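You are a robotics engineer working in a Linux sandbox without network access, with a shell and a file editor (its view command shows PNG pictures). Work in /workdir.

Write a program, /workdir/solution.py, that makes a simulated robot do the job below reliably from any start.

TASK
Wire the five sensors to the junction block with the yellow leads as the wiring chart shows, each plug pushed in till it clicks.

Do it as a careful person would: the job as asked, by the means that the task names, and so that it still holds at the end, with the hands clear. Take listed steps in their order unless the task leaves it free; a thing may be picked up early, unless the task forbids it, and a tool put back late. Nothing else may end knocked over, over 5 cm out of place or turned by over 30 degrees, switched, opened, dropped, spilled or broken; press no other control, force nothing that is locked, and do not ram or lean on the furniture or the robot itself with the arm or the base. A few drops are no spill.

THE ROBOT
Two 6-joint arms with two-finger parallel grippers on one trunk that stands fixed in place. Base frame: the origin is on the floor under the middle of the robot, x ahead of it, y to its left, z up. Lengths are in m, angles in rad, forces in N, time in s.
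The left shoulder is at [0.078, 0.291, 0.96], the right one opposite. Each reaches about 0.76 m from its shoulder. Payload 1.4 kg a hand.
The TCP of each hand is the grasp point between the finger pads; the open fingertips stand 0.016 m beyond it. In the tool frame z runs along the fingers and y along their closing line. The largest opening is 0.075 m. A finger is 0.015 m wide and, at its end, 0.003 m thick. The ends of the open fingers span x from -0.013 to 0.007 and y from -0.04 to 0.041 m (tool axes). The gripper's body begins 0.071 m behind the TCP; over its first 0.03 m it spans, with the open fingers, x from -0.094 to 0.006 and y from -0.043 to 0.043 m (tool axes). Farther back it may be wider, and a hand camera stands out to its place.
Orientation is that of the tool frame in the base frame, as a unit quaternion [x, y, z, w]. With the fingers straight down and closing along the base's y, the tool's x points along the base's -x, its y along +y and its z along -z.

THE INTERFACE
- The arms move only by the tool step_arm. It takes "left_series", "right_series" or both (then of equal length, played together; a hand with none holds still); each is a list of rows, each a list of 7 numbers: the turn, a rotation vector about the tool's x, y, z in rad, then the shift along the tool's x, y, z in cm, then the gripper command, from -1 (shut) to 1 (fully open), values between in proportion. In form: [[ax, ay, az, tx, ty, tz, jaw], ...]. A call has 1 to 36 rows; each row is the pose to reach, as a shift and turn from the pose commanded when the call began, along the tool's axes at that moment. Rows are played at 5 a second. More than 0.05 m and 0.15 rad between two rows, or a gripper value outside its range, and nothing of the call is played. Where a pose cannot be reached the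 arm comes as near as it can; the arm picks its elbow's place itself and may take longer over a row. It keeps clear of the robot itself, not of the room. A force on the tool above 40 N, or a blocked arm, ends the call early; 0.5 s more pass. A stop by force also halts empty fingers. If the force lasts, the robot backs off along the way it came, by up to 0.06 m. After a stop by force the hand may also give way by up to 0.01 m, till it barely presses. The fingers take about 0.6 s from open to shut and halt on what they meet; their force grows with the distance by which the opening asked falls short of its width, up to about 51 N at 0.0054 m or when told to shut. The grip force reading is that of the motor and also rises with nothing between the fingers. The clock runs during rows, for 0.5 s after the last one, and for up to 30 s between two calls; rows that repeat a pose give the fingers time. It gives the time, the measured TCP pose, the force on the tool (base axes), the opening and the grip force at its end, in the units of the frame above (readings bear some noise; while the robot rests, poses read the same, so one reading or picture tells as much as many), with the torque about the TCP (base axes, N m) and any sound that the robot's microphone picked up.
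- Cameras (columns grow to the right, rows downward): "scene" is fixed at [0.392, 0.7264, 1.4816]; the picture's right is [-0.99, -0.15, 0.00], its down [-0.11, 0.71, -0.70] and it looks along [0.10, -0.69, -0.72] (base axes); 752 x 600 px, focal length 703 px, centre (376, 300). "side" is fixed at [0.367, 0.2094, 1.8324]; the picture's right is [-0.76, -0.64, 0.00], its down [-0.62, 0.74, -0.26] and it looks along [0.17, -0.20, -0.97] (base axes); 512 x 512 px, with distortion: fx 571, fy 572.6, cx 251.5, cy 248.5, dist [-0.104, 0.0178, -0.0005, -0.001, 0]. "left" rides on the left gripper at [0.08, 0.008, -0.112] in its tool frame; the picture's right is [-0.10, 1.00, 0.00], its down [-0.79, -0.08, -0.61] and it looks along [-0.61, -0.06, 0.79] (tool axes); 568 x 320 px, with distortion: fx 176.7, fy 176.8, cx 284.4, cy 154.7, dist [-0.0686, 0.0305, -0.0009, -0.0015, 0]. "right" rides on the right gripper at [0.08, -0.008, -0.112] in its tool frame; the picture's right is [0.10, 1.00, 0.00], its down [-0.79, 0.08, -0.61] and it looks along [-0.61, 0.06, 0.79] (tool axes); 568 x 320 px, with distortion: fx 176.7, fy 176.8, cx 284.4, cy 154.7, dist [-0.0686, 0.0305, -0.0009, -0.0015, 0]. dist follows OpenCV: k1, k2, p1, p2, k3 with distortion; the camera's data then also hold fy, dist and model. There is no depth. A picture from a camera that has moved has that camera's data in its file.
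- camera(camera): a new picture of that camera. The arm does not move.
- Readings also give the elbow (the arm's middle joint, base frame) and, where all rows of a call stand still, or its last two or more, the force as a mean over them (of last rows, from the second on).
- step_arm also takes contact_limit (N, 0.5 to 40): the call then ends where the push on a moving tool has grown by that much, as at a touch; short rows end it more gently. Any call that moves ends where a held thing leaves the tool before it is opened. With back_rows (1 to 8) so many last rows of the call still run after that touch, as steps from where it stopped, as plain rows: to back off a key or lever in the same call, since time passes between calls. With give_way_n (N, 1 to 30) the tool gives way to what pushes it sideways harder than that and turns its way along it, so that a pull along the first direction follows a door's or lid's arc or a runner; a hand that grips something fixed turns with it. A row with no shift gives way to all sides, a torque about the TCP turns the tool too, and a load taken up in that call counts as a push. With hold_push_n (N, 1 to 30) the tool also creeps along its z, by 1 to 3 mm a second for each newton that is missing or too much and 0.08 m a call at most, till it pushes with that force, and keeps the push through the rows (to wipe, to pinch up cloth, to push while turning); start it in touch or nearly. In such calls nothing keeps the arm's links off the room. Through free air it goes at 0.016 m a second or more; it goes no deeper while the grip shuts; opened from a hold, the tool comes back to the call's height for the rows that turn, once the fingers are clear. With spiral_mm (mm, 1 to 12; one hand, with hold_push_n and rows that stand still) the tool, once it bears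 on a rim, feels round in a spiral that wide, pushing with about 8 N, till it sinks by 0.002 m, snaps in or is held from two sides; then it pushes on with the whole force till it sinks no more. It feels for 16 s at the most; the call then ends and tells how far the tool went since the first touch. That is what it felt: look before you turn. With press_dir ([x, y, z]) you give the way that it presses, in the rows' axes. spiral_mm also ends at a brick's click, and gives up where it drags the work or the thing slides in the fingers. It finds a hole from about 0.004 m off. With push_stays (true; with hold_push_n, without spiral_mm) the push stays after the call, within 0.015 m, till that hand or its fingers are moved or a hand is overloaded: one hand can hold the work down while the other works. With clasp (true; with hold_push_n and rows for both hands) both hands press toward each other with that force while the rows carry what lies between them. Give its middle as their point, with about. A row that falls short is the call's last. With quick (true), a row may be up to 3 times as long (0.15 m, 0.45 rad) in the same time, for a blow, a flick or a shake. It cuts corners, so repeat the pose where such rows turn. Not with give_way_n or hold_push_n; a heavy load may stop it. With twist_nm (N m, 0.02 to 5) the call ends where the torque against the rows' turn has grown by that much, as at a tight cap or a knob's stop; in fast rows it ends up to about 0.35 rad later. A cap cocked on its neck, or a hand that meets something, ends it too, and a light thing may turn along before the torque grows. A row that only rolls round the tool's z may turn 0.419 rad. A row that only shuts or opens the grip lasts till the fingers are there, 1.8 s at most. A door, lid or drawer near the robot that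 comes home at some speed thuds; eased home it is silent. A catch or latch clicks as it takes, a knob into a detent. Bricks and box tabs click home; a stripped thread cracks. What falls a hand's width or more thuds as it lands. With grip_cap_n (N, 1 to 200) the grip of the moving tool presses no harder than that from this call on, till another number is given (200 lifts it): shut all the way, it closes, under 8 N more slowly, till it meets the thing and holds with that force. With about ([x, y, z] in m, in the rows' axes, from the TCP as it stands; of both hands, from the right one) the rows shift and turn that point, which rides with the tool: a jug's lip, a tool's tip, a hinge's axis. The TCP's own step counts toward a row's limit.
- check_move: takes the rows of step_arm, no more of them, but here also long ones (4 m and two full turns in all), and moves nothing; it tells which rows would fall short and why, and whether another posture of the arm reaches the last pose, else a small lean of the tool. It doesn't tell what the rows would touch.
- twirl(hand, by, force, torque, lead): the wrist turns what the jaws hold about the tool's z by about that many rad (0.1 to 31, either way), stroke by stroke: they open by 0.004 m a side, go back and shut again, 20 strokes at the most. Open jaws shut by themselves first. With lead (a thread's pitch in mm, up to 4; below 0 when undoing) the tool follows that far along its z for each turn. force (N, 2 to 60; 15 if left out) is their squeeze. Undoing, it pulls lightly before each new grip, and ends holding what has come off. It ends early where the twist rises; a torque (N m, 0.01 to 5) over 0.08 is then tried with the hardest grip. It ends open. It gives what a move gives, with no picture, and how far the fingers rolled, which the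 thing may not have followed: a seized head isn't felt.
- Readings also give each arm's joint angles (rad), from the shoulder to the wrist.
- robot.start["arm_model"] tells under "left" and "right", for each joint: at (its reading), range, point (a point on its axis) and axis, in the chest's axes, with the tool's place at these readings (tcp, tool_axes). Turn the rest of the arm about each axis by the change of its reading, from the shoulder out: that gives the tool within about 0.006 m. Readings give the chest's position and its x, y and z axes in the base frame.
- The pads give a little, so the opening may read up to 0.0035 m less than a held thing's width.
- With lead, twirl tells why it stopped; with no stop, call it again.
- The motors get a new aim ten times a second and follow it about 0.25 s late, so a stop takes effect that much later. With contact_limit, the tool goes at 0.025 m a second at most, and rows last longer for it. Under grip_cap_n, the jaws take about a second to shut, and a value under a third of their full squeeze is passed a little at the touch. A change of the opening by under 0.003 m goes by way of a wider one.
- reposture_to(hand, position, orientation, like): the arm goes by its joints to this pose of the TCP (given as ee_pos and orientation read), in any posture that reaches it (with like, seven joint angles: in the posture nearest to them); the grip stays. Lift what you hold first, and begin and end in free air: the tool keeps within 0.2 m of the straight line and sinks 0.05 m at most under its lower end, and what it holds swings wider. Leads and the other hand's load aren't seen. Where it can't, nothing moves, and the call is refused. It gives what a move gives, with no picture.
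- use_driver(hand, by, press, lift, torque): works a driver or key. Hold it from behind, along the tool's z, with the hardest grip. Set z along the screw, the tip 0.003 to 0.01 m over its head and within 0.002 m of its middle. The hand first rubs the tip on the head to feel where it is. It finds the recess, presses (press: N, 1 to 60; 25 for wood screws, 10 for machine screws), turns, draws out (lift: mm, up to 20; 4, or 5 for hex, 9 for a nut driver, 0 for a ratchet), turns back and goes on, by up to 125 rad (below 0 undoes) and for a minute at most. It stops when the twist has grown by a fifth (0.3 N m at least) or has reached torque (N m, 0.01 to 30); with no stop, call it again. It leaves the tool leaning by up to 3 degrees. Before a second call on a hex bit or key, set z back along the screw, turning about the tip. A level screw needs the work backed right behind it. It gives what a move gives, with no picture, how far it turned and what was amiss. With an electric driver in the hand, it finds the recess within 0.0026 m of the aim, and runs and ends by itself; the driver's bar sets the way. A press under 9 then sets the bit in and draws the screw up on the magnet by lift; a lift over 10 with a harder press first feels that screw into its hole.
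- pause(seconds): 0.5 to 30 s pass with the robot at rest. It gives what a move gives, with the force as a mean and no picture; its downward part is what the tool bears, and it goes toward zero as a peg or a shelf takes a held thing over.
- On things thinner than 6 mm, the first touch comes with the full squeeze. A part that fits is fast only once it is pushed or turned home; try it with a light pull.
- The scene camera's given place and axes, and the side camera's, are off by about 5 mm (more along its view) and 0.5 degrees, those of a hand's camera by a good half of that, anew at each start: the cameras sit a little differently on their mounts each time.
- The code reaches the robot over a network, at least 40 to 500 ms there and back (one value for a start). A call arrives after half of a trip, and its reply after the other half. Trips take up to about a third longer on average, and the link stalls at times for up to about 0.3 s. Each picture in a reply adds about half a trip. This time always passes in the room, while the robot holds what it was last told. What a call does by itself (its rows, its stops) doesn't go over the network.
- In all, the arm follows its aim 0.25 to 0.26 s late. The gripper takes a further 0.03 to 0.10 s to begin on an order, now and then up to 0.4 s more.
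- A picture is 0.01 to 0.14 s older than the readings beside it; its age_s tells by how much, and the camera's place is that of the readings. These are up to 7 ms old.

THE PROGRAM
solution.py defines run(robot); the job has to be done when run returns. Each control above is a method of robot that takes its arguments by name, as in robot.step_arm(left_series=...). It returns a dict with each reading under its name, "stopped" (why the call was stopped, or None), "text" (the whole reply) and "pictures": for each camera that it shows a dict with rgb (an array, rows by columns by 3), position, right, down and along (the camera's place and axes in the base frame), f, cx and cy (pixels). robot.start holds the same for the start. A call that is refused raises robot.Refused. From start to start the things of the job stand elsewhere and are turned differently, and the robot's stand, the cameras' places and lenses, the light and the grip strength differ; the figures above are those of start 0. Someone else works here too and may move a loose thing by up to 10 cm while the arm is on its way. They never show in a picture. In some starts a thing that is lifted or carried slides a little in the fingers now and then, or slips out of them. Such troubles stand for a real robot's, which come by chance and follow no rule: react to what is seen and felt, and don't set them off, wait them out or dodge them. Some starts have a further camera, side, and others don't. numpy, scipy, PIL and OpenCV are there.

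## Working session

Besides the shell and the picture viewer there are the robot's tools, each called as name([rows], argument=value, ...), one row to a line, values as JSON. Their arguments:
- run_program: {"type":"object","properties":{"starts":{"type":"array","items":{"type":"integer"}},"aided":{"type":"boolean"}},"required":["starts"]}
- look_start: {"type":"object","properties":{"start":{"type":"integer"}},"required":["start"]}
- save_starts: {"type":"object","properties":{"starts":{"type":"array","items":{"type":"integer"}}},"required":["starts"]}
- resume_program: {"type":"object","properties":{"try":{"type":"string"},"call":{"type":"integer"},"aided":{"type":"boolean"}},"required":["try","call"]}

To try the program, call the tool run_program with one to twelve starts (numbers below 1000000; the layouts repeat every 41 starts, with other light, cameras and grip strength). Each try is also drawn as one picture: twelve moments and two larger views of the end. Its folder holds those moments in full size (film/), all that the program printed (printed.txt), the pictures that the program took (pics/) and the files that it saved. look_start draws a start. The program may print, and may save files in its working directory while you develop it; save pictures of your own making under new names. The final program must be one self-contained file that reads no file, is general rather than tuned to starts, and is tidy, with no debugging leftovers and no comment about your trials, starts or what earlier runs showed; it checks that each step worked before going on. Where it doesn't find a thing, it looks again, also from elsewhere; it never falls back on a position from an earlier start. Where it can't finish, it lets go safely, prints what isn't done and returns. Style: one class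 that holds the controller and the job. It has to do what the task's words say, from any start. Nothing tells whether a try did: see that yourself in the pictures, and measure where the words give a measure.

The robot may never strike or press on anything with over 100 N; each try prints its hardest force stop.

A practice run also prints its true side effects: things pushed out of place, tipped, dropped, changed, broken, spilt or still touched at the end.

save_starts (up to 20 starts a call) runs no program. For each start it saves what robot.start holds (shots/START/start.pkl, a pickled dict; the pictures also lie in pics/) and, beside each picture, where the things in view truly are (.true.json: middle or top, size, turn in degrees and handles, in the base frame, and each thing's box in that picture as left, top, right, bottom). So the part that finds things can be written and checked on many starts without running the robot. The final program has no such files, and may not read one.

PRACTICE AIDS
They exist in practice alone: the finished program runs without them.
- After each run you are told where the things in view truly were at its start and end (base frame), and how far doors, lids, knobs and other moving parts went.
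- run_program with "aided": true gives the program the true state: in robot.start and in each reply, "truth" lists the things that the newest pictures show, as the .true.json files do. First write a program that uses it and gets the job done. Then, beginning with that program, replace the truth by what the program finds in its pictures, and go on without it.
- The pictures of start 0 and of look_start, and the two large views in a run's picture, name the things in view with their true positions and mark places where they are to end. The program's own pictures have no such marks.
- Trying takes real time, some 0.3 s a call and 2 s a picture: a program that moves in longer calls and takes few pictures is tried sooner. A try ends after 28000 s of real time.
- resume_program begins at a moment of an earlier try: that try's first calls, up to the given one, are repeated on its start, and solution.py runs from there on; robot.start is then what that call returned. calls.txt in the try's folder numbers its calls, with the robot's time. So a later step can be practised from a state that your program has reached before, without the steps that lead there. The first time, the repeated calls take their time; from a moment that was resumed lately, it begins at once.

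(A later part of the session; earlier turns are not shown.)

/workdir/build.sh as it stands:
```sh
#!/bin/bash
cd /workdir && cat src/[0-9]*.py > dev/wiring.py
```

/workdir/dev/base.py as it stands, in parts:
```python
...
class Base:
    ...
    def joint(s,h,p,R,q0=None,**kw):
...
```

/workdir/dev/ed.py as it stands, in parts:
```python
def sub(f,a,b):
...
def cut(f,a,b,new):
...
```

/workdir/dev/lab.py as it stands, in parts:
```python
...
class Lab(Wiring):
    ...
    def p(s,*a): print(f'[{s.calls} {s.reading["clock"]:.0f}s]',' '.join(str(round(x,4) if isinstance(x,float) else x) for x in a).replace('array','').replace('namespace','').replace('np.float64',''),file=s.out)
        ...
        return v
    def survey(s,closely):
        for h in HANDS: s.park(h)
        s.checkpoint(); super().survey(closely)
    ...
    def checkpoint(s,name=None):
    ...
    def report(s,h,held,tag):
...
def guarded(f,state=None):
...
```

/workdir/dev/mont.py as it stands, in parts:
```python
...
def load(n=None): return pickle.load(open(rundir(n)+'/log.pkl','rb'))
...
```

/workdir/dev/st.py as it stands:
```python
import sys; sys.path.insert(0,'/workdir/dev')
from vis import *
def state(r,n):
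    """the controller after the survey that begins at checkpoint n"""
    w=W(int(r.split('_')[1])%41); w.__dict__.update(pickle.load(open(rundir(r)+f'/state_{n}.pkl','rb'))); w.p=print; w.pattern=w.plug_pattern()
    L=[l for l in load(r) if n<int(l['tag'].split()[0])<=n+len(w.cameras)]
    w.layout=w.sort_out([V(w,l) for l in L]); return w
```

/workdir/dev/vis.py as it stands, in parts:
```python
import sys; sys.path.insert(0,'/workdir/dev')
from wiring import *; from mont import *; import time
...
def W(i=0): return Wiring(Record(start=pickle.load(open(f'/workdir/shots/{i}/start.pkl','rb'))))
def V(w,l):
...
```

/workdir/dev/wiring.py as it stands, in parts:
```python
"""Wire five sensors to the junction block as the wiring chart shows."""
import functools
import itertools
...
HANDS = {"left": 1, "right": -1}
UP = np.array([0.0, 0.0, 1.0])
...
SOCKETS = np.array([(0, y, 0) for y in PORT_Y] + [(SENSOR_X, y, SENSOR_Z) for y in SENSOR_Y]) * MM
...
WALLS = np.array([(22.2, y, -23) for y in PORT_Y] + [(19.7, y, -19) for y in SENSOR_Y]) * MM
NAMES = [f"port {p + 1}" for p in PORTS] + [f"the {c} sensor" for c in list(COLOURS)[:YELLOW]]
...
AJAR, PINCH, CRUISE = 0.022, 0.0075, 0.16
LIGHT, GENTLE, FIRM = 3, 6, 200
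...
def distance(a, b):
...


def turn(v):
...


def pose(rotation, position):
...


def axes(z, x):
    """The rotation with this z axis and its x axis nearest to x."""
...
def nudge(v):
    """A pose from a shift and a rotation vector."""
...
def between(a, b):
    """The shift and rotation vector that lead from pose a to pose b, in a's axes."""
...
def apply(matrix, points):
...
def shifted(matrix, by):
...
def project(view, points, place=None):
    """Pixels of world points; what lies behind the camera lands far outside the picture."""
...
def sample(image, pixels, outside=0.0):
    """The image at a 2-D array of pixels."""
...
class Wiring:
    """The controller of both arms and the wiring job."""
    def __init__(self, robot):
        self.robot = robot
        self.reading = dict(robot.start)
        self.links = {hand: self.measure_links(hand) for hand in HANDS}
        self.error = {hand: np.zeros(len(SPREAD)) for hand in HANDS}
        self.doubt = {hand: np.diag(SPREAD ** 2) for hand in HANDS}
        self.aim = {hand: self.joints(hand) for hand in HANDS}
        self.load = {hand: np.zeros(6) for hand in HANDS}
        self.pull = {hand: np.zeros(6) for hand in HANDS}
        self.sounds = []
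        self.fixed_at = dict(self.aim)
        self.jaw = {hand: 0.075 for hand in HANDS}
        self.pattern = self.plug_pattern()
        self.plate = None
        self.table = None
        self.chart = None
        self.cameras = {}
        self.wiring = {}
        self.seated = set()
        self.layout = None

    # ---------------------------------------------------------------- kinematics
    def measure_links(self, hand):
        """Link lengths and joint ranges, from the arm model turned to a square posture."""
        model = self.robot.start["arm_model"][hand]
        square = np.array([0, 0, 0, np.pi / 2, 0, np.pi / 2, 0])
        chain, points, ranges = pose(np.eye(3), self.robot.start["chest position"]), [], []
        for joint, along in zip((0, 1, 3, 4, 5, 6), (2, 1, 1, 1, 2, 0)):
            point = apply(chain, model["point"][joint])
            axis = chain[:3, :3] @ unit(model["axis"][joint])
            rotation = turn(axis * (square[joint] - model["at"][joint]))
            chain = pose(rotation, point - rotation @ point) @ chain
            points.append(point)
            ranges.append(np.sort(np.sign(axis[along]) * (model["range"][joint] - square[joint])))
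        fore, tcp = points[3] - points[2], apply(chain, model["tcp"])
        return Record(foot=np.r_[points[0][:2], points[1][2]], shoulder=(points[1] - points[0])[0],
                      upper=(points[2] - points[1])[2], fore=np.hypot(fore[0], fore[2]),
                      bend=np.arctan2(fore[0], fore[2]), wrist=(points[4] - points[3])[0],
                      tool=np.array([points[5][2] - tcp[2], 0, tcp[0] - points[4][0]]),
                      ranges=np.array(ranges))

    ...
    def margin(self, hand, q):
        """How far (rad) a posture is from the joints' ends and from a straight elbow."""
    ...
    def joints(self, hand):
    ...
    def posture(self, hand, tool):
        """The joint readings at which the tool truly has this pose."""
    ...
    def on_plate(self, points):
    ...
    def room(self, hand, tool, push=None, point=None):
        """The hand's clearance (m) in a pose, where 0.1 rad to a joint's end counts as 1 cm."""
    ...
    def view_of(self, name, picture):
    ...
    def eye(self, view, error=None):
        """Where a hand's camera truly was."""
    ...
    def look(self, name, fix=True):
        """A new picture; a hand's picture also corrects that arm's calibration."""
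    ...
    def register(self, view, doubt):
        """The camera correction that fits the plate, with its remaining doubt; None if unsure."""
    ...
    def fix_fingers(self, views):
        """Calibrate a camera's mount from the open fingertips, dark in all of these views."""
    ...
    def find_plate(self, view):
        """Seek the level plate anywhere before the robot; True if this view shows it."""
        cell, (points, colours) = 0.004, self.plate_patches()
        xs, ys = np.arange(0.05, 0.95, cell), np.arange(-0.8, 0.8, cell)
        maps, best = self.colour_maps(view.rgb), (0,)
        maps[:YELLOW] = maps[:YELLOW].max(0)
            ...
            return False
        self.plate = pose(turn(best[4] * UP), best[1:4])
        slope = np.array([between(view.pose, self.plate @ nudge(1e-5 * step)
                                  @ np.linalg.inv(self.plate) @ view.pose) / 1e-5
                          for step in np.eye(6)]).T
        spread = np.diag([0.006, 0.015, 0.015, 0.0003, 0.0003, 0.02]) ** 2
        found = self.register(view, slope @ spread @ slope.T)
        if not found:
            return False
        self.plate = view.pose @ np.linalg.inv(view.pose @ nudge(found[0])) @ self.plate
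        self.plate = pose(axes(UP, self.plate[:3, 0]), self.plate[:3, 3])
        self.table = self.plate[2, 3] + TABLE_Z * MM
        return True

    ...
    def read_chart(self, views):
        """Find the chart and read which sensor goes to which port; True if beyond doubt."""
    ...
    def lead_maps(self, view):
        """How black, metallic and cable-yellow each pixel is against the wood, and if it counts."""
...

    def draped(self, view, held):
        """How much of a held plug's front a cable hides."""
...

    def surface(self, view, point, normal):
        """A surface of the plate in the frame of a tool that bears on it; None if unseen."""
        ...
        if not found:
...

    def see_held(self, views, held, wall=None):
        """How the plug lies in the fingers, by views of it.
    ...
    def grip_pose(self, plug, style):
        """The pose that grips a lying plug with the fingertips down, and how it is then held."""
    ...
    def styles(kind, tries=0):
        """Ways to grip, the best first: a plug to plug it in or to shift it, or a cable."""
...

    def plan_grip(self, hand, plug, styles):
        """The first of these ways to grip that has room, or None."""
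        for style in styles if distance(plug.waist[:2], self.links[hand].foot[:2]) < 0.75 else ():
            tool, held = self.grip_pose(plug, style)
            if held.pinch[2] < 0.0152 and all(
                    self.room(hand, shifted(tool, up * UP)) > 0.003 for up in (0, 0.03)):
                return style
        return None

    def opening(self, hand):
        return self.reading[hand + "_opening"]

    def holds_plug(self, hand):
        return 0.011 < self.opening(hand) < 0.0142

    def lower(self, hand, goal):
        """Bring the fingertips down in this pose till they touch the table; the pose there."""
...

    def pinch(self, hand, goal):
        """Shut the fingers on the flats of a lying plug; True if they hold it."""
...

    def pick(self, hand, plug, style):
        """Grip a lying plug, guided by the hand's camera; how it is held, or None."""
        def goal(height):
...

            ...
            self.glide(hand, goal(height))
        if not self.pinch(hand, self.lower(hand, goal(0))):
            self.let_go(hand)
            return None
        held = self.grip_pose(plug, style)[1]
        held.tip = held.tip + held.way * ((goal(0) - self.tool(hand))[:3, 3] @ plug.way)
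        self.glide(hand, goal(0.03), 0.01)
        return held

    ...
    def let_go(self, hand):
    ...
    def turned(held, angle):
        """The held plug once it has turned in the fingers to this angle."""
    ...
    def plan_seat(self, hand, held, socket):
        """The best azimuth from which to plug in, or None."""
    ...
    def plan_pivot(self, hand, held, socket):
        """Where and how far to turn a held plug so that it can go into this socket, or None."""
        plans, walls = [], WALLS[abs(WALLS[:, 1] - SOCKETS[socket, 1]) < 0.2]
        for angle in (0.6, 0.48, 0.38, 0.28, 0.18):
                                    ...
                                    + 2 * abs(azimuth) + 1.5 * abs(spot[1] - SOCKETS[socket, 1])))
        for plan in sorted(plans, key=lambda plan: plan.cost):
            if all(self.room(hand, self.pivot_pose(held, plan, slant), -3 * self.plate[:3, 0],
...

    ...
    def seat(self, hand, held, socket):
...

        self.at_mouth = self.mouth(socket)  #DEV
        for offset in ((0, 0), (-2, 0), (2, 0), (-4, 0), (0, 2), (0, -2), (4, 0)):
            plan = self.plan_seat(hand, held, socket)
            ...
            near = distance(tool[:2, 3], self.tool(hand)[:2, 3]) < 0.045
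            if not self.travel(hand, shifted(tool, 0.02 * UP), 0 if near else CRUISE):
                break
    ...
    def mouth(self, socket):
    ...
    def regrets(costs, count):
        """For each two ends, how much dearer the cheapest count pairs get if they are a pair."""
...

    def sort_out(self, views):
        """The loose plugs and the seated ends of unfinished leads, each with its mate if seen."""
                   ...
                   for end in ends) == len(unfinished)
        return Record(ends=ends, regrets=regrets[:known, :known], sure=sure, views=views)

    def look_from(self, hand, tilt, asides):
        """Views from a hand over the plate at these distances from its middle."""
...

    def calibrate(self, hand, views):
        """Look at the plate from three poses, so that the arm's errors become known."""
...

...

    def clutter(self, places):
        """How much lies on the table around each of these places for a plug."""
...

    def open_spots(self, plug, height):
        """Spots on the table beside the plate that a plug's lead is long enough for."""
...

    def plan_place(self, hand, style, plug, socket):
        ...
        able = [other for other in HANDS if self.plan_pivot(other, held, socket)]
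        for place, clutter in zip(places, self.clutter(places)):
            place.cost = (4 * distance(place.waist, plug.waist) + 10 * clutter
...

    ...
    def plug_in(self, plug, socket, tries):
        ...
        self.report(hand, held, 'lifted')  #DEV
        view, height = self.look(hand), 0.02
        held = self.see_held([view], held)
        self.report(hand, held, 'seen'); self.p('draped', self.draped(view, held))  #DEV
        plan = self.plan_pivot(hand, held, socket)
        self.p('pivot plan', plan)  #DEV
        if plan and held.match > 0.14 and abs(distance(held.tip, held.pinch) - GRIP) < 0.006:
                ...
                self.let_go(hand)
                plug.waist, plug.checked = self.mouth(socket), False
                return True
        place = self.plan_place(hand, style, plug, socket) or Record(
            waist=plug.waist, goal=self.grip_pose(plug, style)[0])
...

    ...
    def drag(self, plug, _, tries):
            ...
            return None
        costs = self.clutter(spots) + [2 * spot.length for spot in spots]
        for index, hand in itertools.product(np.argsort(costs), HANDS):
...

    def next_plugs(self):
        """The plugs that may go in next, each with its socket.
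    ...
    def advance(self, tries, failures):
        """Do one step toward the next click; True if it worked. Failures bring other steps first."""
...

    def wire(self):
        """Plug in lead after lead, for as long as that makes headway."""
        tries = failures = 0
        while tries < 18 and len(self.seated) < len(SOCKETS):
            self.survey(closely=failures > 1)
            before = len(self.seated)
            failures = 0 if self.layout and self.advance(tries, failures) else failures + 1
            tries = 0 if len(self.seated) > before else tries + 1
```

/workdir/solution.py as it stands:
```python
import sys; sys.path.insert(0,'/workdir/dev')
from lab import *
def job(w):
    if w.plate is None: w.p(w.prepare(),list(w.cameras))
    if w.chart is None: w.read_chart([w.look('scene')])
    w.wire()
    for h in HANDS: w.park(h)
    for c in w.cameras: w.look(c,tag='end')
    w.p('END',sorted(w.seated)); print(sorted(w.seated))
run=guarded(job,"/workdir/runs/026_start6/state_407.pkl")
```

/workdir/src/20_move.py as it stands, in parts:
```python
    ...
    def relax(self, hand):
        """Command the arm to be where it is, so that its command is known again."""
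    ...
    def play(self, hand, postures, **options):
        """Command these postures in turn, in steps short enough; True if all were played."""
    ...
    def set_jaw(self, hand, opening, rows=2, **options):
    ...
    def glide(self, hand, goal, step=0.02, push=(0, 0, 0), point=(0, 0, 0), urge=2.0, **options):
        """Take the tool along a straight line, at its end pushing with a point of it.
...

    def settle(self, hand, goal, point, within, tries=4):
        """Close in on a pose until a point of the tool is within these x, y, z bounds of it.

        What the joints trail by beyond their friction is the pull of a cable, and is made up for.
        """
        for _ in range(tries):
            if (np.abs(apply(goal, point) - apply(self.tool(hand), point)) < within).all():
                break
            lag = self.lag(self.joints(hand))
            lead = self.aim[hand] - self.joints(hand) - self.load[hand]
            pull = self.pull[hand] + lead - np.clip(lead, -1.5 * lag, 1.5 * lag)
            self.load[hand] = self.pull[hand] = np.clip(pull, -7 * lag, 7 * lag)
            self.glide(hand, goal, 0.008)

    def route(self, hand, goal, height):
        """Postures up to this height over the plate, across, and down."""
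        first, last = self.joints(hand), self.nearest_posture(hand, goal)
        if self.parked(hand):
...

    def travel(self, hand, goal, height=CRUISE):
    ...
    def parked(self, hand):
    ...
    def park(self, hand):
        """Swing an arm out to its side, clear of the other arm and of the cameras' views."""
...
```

```bash
cd /workdir && cp -r src src_bak_027 && cat dev/ed.py && cat > tmp/e1.py <<'E'
import sys; sys.path.insert(0,'/workdir/dev')
from ed import *
sub('10',"""        fore, tcp = points[3]""","""        ranges[-1] = ranges[-1] + (0.05, -0.05)  # The arm strays near the ends of its last joint.
        fore, tcp = points[3]""")
cut('20','    def settle(','    def route(','''    def settle(self, hand, goal, point, within, tries=4):
        """Close in on a pose until a point of the tool is within these x, y, z bounds of it.

        With a plug in the hand, what the joints trail by beyond their friction is the pull of
        its cable, and is made up for.
        """
        for _ in range(tries):
            if (np.abs(apply(goal, point) - apply(self.tool(hand), point)) < within).all():
                break
            if self.holds_plug(hand):
                lag = self.lag(self.joints(hand))
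                lead = self.aim[hand] - self.joints(hand) - self.load[hand]
                pull = self.pull[hand] + lead - np.clip(lead, -1.5 * lag, 1.5 * lag)
                self.load[hand] = self.pull[hand] = np.clip(pull, -7 * lag, 7 * lag)
            self.glide(hand, goal, 0.008)

''')
cut('50','    def plan_grip(','    def opening(','''    def plan_grip(self, hand, plug, styles):
        """The best of these ways to grip that has room and some reach to spare, or None."""
        best, lowest = None, np.inf
        for style in styles if distance(plug.waist[:2], self.links[hand].foot[:2]) < 0.75 else ():
            if style.cost >= lowest:
                break
            tool, held = self.grip_pose(plug, style)
            cost = style.cost + 3 * max(0.12 - self.margin(hand, self.posture(hand, tool)), 0)
            if cost < lowest and held.pinch[2] < 0.0152 and all(
                    self.room(hand, shifted(tool, up * UP)) > 0.003 for up in (0, 0.03)):
                best, lowest = style, cost
        return best

''')
cut('50','    def pinch(','    def pick(','')
sub('50',"""        if not self.pinch(hand, self.lower(hand, goal(0))):
""","""        self.lower(hand, goal(0))
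        self.set_jaw(hand, PINCH, rows=6, grip_cap_n=GENTLE)
        self.p('gentle', self.opening(hand), *self.err(hand, goal(0)))  #DEV
        self.set_jaw(hand, PINCH, rows=3, grip_cap_n=FIRM)
        self.p('shut', self.opening(hand), self.reading[hand + '_gripper_force'], *self.err(hand, goal(0)))  #DEV
        if not self.holds_plug(hand):
""")
cut('50','        plans, walls = [], WALLS','        for plan in sorted(plans','''        apart = np.abs(WALLS[:, 1] - SOCKETS[[socket, self.wiring[socket]], 1:2])
        walls = np.flatnonzero((apart[0] < 0.29) & (apart[1] < 0.4))
        tolls = 1.5 * apart[0] + 8 * self.layout.wall_clutter + 0.8 * self.wall_misses
        for other in self.seated:
            tolls += 0.5 * np.exp(-((WALLS[:, 1] - SOCKETS[other, 1]) / 0.06) ** 2)
        plans = []
        for angle in (0.6, 0.48, 0.38, 0.28, 0.18):
            seat = self.plan_seat(hand, self.turned(held, angle + 0.05), socket)
            for wall, azimuth in itertools.product(walls, (0, 0.25, -0.25) if seat else ()):
                cost = seat.cost + abs(angle - 0.4) + 2 * abs(azimuth) + tolls[wall]
                plans.append(Record(wall=wall, spot=apply(self.plate, WALLS[wall]),
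                                    azimuth=azimuth, angle=angle, cost=cost))
''')
sub('50',"""        for offset in ((0, 0), (-2, 0), (2, 0), (-4, 0), (0, 2), (0, -2), (4, 0)):""",
"""        for height, *offset in ((0.1, 0, 0), (0, -2, 0), (0, 2, 0), (CRUISE, 0, 0), (0, -4, 0),
                                (0, 0, 2), (0, 0, -2)):""")
sub('50',"0 if near else CRUISE","height if near else CRUISE")
sub('00',"""        self.seated = set()
""","""        self.seated = set()
        self.wall_misses = np.zeros(len(WALLS))
""")
cut('45','    def draped(','    def surface(','')
sub('70',"""        view, height = self.look(hand), 0.02
        held = self.see_held([view], held)
        self.report(hand, held, 'seen'); self.p('draped', self.draped(view, held))  #DEV
""","""        held, height = self.see_held([self.look(hand)], held), 0.02
        self.report(hand, held, 'seen')  #DEV
""")
sub('70',"""        self.p('pivot plan', plan)  #DEV""","""        self.p('pivot plan', plan and (int(plan.wall), plan.azimuth, plan.angle), np.round(self.layout.wall_clutter, 2))  #DEV""")
sub('70',"""                plug.waist, plug.checked = self.mouth(socket), False
                return True
""","""                self.wall_misses /= 2
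                plug.waist, plug.checked = self.mouth(socket), False
                return True
            self.wall_misses[plan.wall] += 1
""")
sub('60',"""        return Record(ends=ends, regrets=regrets[:known, :known], sure=sure, views=views)
""","""        before_walls = [Record(waist=spot, way=-self.plate[:3, 0])
                        for spot in apply(self.plate, WALLS + (0.045, 0, 0))]
        return Record(ends=ends, regrets=regrets[:known, :known], sure=sure, views=views,
                      wall_clutter=self.clutter(views, before_walls))
""")
cut('70','    def clutter(','    def open_spots(','')
sub('60','    def sort_out(','''    def clutter(self, views, places):
        """How much lies on the table around each of these places for a plug."""
        around = np.array(list(itertools.product(np.arange(-0.04, 0.031, 0.005),
                                                 np.arange(-0.024, 0.025, 0.003))))
        points = [place.waist + around @ [place.way, np.cross(UP, place.way)] for place in places]
        black, _, cable, valid = sum(sample(self.lead_maps(view), project(view, points)).mean(1)
                                     for view in views).T
        return (black + cable + 0.01) / (valid + 0.05)

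    def sort_out(''')
sub('70','self.clutter(places)','self.clutter(self.layout.views, places)')
sub('70','self.clutter(spots)','self.clutter(self.layout.views, spots)')
cut('70','    def calibrate(','    def open_spots(','''    def calibrate(self, hand, views, aside):
        """Look at the plate from three poses; True if the arm's errors have become known."""
        side = HANDS[hand]
        out = max(0.0, 0.33 - self.plate[0, 3])
        for place, z, x in (((out, (aside + 0.02) * side, 0.14), (0.3, 0, -1), (-1, 0, 0)),
                            ((out / 2, aside * side, 0.09), (0.3, 0.1 * side, -1), (0, side, 0)),
                            ((out, aside * side, 0.12), (0.7, -0.3 * side, -1), (-1, 0, 0))):
            self.travel(hand, pose(axes(z, x), apply(self.plate, place)), 0.1)
            views.append(self.look(hand))
            self.p('calibrate', hand, views[-1].fixed, np.round(views[-1].support))  #DEV
        done = sum(view.fixed for view in views) >= 2 and self.fix_fingers(views)
        self.park(hand)
        return done

    def look_ahead(self, hand):
        """A view from a hand held high before the robot."""
        self.play(hand, [np.array([0, -0.1, 0.15, 0.9, 0, 0])] * 2)
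        view = self.look(hand, fix=False)
        self.park(hand)
        return view

    def prepare(self):
        """Find the plate, calibrate the arms and cameras on it and read the chart.

        Gives what could not be found, or None.
        """
        start = {name: self.view_of(name, picture)
                 for name, picture in self.robot.start["pictures"].items()}
        views = {hand: [start[hand]] for hand in HANDS}
        for hand in HANDS:
            self.relax(hand)
            self.park(hand)
            views[hand].append(self.look(hand, fix=False))
        fixed = [self.look(name) for name in ("scene", "side") if name in start]
        if not any(map(self.find_plate, itertools.chain(fixed, map(self.look_ahead, HANDS)))):
            return "the junction block"
        for view in fixed:
            found = self.register(view, np.diag([0.008, 0.008, 0.012] + [0.012] * 3) ** 2)
            if found:
                view.pose = self.cameras[view.name] = view.pose @ nudge(found[0])
        if not all(any(self.calibrate(hand, views[hand], aside) for aside in (0.14, 0.2, 0.1))
                   for hand in HANDS):
            return "the block and the fingertips in the hands' cameras"
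        views = fixed + [view for hand in HANDS for view in views[hand] if view.fixed]
        if self.read_chart(views) or self.read_chart(
                views + [view for hand in HANDS for view in self.look_from(hand, 0.8, [0.1])]):
            return None
        return "the wiring chart"

''')
cut('30','        self.plate = pose(turn(best[4]','        self.plate = view.pose @','''        self.plate = pose(turn(best[4] * UP), best[1:4])
        slope = np.array([between(view.pose, self.plate @ nudge(1e-5 * step)
                                  @ np.linalg.inv(self.plate) @ view.pose) / 1e-5
                          for step in np.eye(6)]).T
        tilt = 0.05 if view.name in HANDS else 0.0003
        spread = np.diag([0.006, 0.015, 0.015, tilt, tilt, 0.02]) ** 2
        found = self.register(view, slope @ spread @ slope.T)
        if not found:
            self.plate = None
            return False
''')
E
python tmp/e1.py && ./build.sh && git -C /workdir status 2>/dev/null | head -1; python -c "import sys; sys.path.insert(0,'dev'); import wiring"; cat dev/vis.py | head -50
```

```text
def sub(f,a,b):
    f='/workdir/'+(f if '.' in f else __import__('glob').glob(f'src/{f}*',root_dir='/workdir')[0]); s=open(f).read(); assert a in s,(f,a); open(f,'w').write(s.replace(a,b))
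def cut(f,a,b,new):
    f='/workdir/'+(f if '.' in f else __import__('glob').glob(f'src/{f}*',root_dir='/workdir')[0]); s=open(f).read(); i=s.index(a); j=s.index(b,i+1) if b else len(s); open(f,'w').write(s[:i]+new+s[j:])
import sys; sys.path.insert(0,'/workdir/dev')
from wiring import *; from mont import *; import time
np.set_printoptions(precision=4,suppress=True,linewidth=170)
def W(i=0): return Wiring(Record(start=pickle.load(open(f'/workdir/shots/{i}/start.pkl','rb'))))
def V(w,l):
    w.plate=l['plate']; w.error=l['error']; w.reading=l['r']
    if w.plate is not None: w.table=w.plate[2,3]+TABLE_Z*MM
    return Record(rgb=l['pic']['rgb'].astype(np.float32),**{k:v for k,v in l['view'].items() if k!='maps'})
def outline(v,tip,way):
    b=unit(np.cross(way,tip-v.pose[:3,3])); P=[]
    for a,e,r,_ in PLUG: P+=[(a,r),(e,r)]
    P=np.array(P+[(a,-r) for a,r in P[::-1]])*MM
    return project(v,tip-P[:,:1]*way+P[:,1:]*b)
def crop(img,c,polys=(),r=45,z=4,pts=()):
    x0,y0=int(c[0])-r,int(c[1])-r
    im=cv2.warpAffine(np.clip(img,0,255).astype(np.uint8),np.array([[z,0,-x0*z],[0,z,-y0*z]],float),(2*r*z,2*r*z),flags=cv2.INTER_CUBIC)
    for k,p in enumerate(polys): cv2.polylines(im,[np.round((p-[x0,y0])*z*16).astype(np.int32)],True,[(255,0,255),(0,255,255),(0,255,0)][k%3],1,cv2.LINE_AA,4)
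    for p in pts: cv2.circle(im,tuple(np.round((p-[x0,y0])*z).astype(int).tolist()),2,(255,0,0),-1)
    return im
```

```bash
cd /workdir && cat > dev/t18.py <<'E'
import sys; sys.path.insert(0,'/workdir/dev')
from vis import *
def strip(w,v):
    pts=apply(w.plate,SOCKETS)[:,None]+np.arange(0,0.056,0.002)[:,None]*UP
    rgb=sample(v.rgb,project(v,pts))
    return np.log(rgb/np.percentile(v.rgb,75,axis=(0,1))+0.1)
for r in sys.argv[1:]:
    w=W(0); L=[l for l in load(r) if l['cam'] in('scene','side') and l['plate'] is not None]; bare={}; out=[]; cur={}
    for l in L:
        v=V(w,l); s=strip(w,v); bare.setdefault(l['cam'],s); cur[l['cam']]=np.abs(s-bare[l['cam']]).mean((1,2))
        if l['cam']=='scene' and 0<len(l['seated'])<10:
            d=cur['scene']; m=np.array([i in l['seated'] for i in range(10)]); out.append('%.2f/%.2f'%(d[m].min(),d[~m].max()))
    print(r,*out); print(np.round(cur['scene'],2))
E
python dev/t18.py 26_5 26_7 26_9 26_12 26_3 26_6
```

```text
26_5 0.97/0.09 0.66/0.10 0.77/0.12 0.70/0.12 0.36/0.17 0.41/0.15 0.51/0.09 0.49/0.10 0.49/0.09 0.49/0.10 0.48/0.09 0.48/0.09 0.48/0.09 0.48/0.09 0.55/0.02 0.59/0.02
[1.18 1.09 1.11 0.52 0.67 0.77 0.86 0.89 0.88 1.32]
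26_7 0.99/0.16 0.54/0.16 0.53/0.14 0.53/0.15 0.54/0.22 0.54/0.10 0.61/0.05 0.64/0.06 0.64/0.02
[1.06 0.91 0.81 1.31 1.26 0.95 0.9  0.64 1.01 0.67]
26_9 1.36/0.05 1.00/0.04 1.02/0.64 0.68/0.63 0.68/0.59 0.68/0.61 0.73/0.61 0.77/0.61 0.80/0.62 0.79/0.60 0.80/0.58 0.81/0.57 0.83/0.02 0.84/0.02
[1.59 1.41 1.29 1.11 1.37 1.24 1.37 1.24 0.82 1.17]
26_12 1.17/0.07 1.25/0.09 0.87/0.07 0.99/0.06 0.98/0.09 1.00/0.10 0.97/0.13 0.74/0.11 0.45/0.15 0.44/0.14 0.46/0.03 0.46/0.02
[1.08 1.42 1.3  1.02 1.06 0.81 0.77 0.85 0.46 1.29]
26_3 1.33/0.13 0.91/0.13 0.90/0.21 0.91/0.20 0.92/0.16 0.84/0.16 0.69/0.25 0.70/0.25 0.89/0.02
[1.29 1.28 1.06 1.37 0.98 0.76 0.89 0.92 1.02 1.15]
26_6 0.99/0.14 0.73/0.15 0.72/0.16 0.74/0.15 0.75/0.15 0.60/0.16 0.61/0.15 0.61/0.16 0.60/0.16 0.61/0.15 0.61/0.15 0.60/0.16 0.60/0.15 0.60/0.16 0.59/0.15 0.60/0.16 0.59/0.16 0.60/0.15 0.59/0.15 0.61/0.15 0.61/0.16 0.58/0.15 0.60/0.16 0.61/0.17 0.59/0.15 0.59/0.15
[1.35 0.15 0.02 1.12 1.1  0.02 0.59 0.73 0.87 1.  ]
```

```bash
cd /workdir && cat > tmp/e2.py <<'E'
import sys; sys.path.insert(0,'/workdir/dev')
from ed import *
cut('60','    def survey(',None,'''    def above_sockets(self, view):
        """The colours that a view shows where each socket's plug would stand."""
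        points = self.mouth(slice(None))[:, None] + np.arange(0, 0.056, 0.002)[:, None] * UP
        colours = sample(view.rgb, project(view, points))
        return np.log(colours / np.percentile(view.rgb, 75, axis=(0, 1)) + 0.1)

    def inspect(self):
        """Clear views from the fixed cameras; a socket that looks empty again counts as open."""
        for hand in HANDS:
            self.park(hand)
        views = [self.look(name) for name in self.cameras]
        if views and self.seated:
            change = np.mean([np.abs(self.above_sockets(view) - self.empty[view.name])
                              for view in views], (0, 2, 3))
            socket = min(self.seated, key=lambda s: change[s])
            if change[socket] < 0.35: self.p('FAINT', socket, change[socket])  #DEV
            if change[socket] < (0.7 if "pop" in self.sounds else 0.18):
                self.p('UNSEATED', socket)  #DEV
                self.seated.remove(socket)
        self.sounds = []
        return views

    def survey(self, views, closely):
        """See how the leads lie, by these views and where needed from the hands as well."""
        layout = None if closely else self.sort_out(views)
        if not (layout and layout.sure):
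            for hand in HANDS:
                views = views + self.look_from(hand, 0.1, [0.32, 0.1])
            layout = self.sort_out(views)
        self.layout = layout
''')
sub('00',"""        self.cameras = {}
""","""        self.cameras = {}
        self.empty = {}
""")
sub('70',"""view.pose @ nudge(found[0])
        if not all(any""","""view.pose @ nudge(found[0])
                self.empty[view.name] = self.above_sockets(view)
        if not all(any""")
cut('70','    def wire(',None,'''    def wire(self):
        """Plug in lead after lead, for as long as that makes headway."""
        tries = failures = most = 0
        views = self.inspect()
        while tries < 24 and len(self.seated) < len(SOCKETS):
            self.survey(views, closely=failures > 1)
            failures = 0 if self.layout and self.advance(tries, failures) else failures + 1
            views = self.inspect()
            tries = 0 if len(self.seated) > most else tries + 1
            most = max(most, len(self.seated))

    def withdraw(self):
        """Put down what the hands still hold, and park them."""
        for hand in HANDS:
            if self.plate is not None and not self.parked(hand):
                self.relax(hand)
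                if self.jaw[hand] <= PINCH:
                    tool = self.tool(hand)
                    self.glide(hand, shifted(tool, (self.table + 0.02 - tool[2, 3]) * UP),
                               contact_limit=15)
                self.let_go(hand)
            self.park(hand)

    def work(self):
        """Do the job, and say what is left of it."""
        try:
            missing = self.prepare()
            if missing:
                print(f"Could not make out {missing}.")
            else:
                self.wire()
        except self.robot.Refused as refusal:
            print(f"The robot refused a move: {refusal}")
            with contextlib.suppress(self.robot.Refused):
                self.withdraw()
        left = [name for socket, name in enumerate(NAMES) if socket not in self.seated]
        print(f"Not plugged in: {', '.join(left)}." if left else "All five sensors are wired.")


def run(robot):
    Wiring(robot).work()
''')
sub('00','import functools','import contextlib\nimport functools')
cut('dev/lab.py','    def survey(s,closely)','    def sort_out','''    def inspect(s):
        for h in HANDS: s.park(h)
        s.checkpoint(); return super().inspect()
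''')
E
python tmp/e2.py && cat > dev/sol_job.py <<'E'
import sys; sys.path.insert(0,'/workdir/dev')
from lab import *
def job(w):
    if w.plate is None: w.work()
    else: w.wire()
    w.p('END',sorted(w.seated))
run=guarded(job)
E
cat > final.sh <<'E'
#!/bin/bash
# the self-contained program
cd /workdir && cat src/[0-9]*.py | grep -v -E '#DEV$|view.support = ' > final.py
python -m pyflakes final.py 2>/dev/null; awk 'length>100{print FILENAME": "FNR" too long"}' final.py; grep -n -E 'self\.(p|report|err)\(|truth|at_mouth' final.py; python -c "import final"; wc -l final.py
E
chmod +x final.sh; ./build.sh; ./final.sh; cp dev/sol_job.py solution.py
cat > dev/t19.py <<'E'
import sys; sys.path.insert(0,'/workdir/dev')
from st import *
for r,n in (('27_6',408),('27_6',482),('27_6',1050),('27_6',1204)):
    w=state(r,n); print(r,n,np.round(w.layout.wall_clutter,2))
    for plug,socket in w.next_plugs():
        for h in HANDS:
            t=time.time(); a=w.plan_grip(h,plug,w.styles('plug')); b=w.plan_grip(h,plug,w.styles('shift'))
            print(' ',socket,w.on_plate(plug.waist),h,a and (a.yaw,a.tilt,a.lean),b and np.array((b.yaw,b.tilt,b.lean)), a and w.plan_pivot(h,w.grip_pose(plug,a)[1],socket),round(time.time()-t,1))
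E
ls runs/027_start6/state_* | tr '\n' ' ' | sed 's/runs.027_start6.state_//g'; python dev/t19.py
```

```text
final.py: 1027 too long
final.py: 1196 too long
final.py: 1286 too long
final.py: 1344 too long
final.py: 1534 too long
final.py: 1606 too long
1657 final.py
1050.pkl 1057.pkl 1083.pkl 1118.pkl 1155.pkl 1204.pkl 1231.pkl 408.pkl 431.pkl 452.pkl 482.pkl 691.pkl 733.pkl 761.pkl 817.pkl 860.pkl 897.pkl 926.pkl 954.pkl 988.pkl 27_6 408 [0.13 0.25 0.25 0.05 0.12 0.06 0.08 0.18 0.09 0.02]
  2 [ 0.21    0.1226 -0.0255] left None [ 0.25 -0.55 -0.38] None 0.1
  2 [ 0.21    0.1226 -0.0255] right None None None 0.2
27_6 482 [0.18 0.31 0.26 0.05 0.12 0.06 0.07 0.19 0.09 0.01]
  2 [ 0.1136  0.1342 -0.0255] left (np.float64(0.0), 0.25, np.float64(-0.26)) [3.1416 0.     0.13  ] namespace(wall=np.int64(3), spot=array([ 0.4945, -0.0513,  0.7455]), azimuth=0, angle=0.48, cost=np.float64(1.3438004451192183)) 0.1
  2 [ 0.1136  0.1342 -0.0255] right None [ 3.1416 -0.8     0.26  ] None 0.1
27_6 1050 [0.1  0.18 0.39 0.27 0.22 0.04 0.04 0.08 0.13 0.05]
  1 [ 0.26   -0.3001 -0.0255] left None None None 0.0
  1 [ 0.26   -0.3001 -0.0255] right None [-0.5  -0.8   0.38] None 0.2
  5 [ 0.3276  0.2361 -0.0255] left None None None 0.2
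  5 [ 0.3276  0.2361 -0.0255] right None None None 0.0
27_6 1204 [0.15 0.2  0.38 0.26 0.23 0.04 0.04 0.09 0.14 0.06]
  5 [ 0.2462  0.2434 -0.0255] left None [ 3.1416 -0.55    0.38  ] None 0.1
  5 [ 0.2462  0.2434 -0.0255] right None None None 0.0
```

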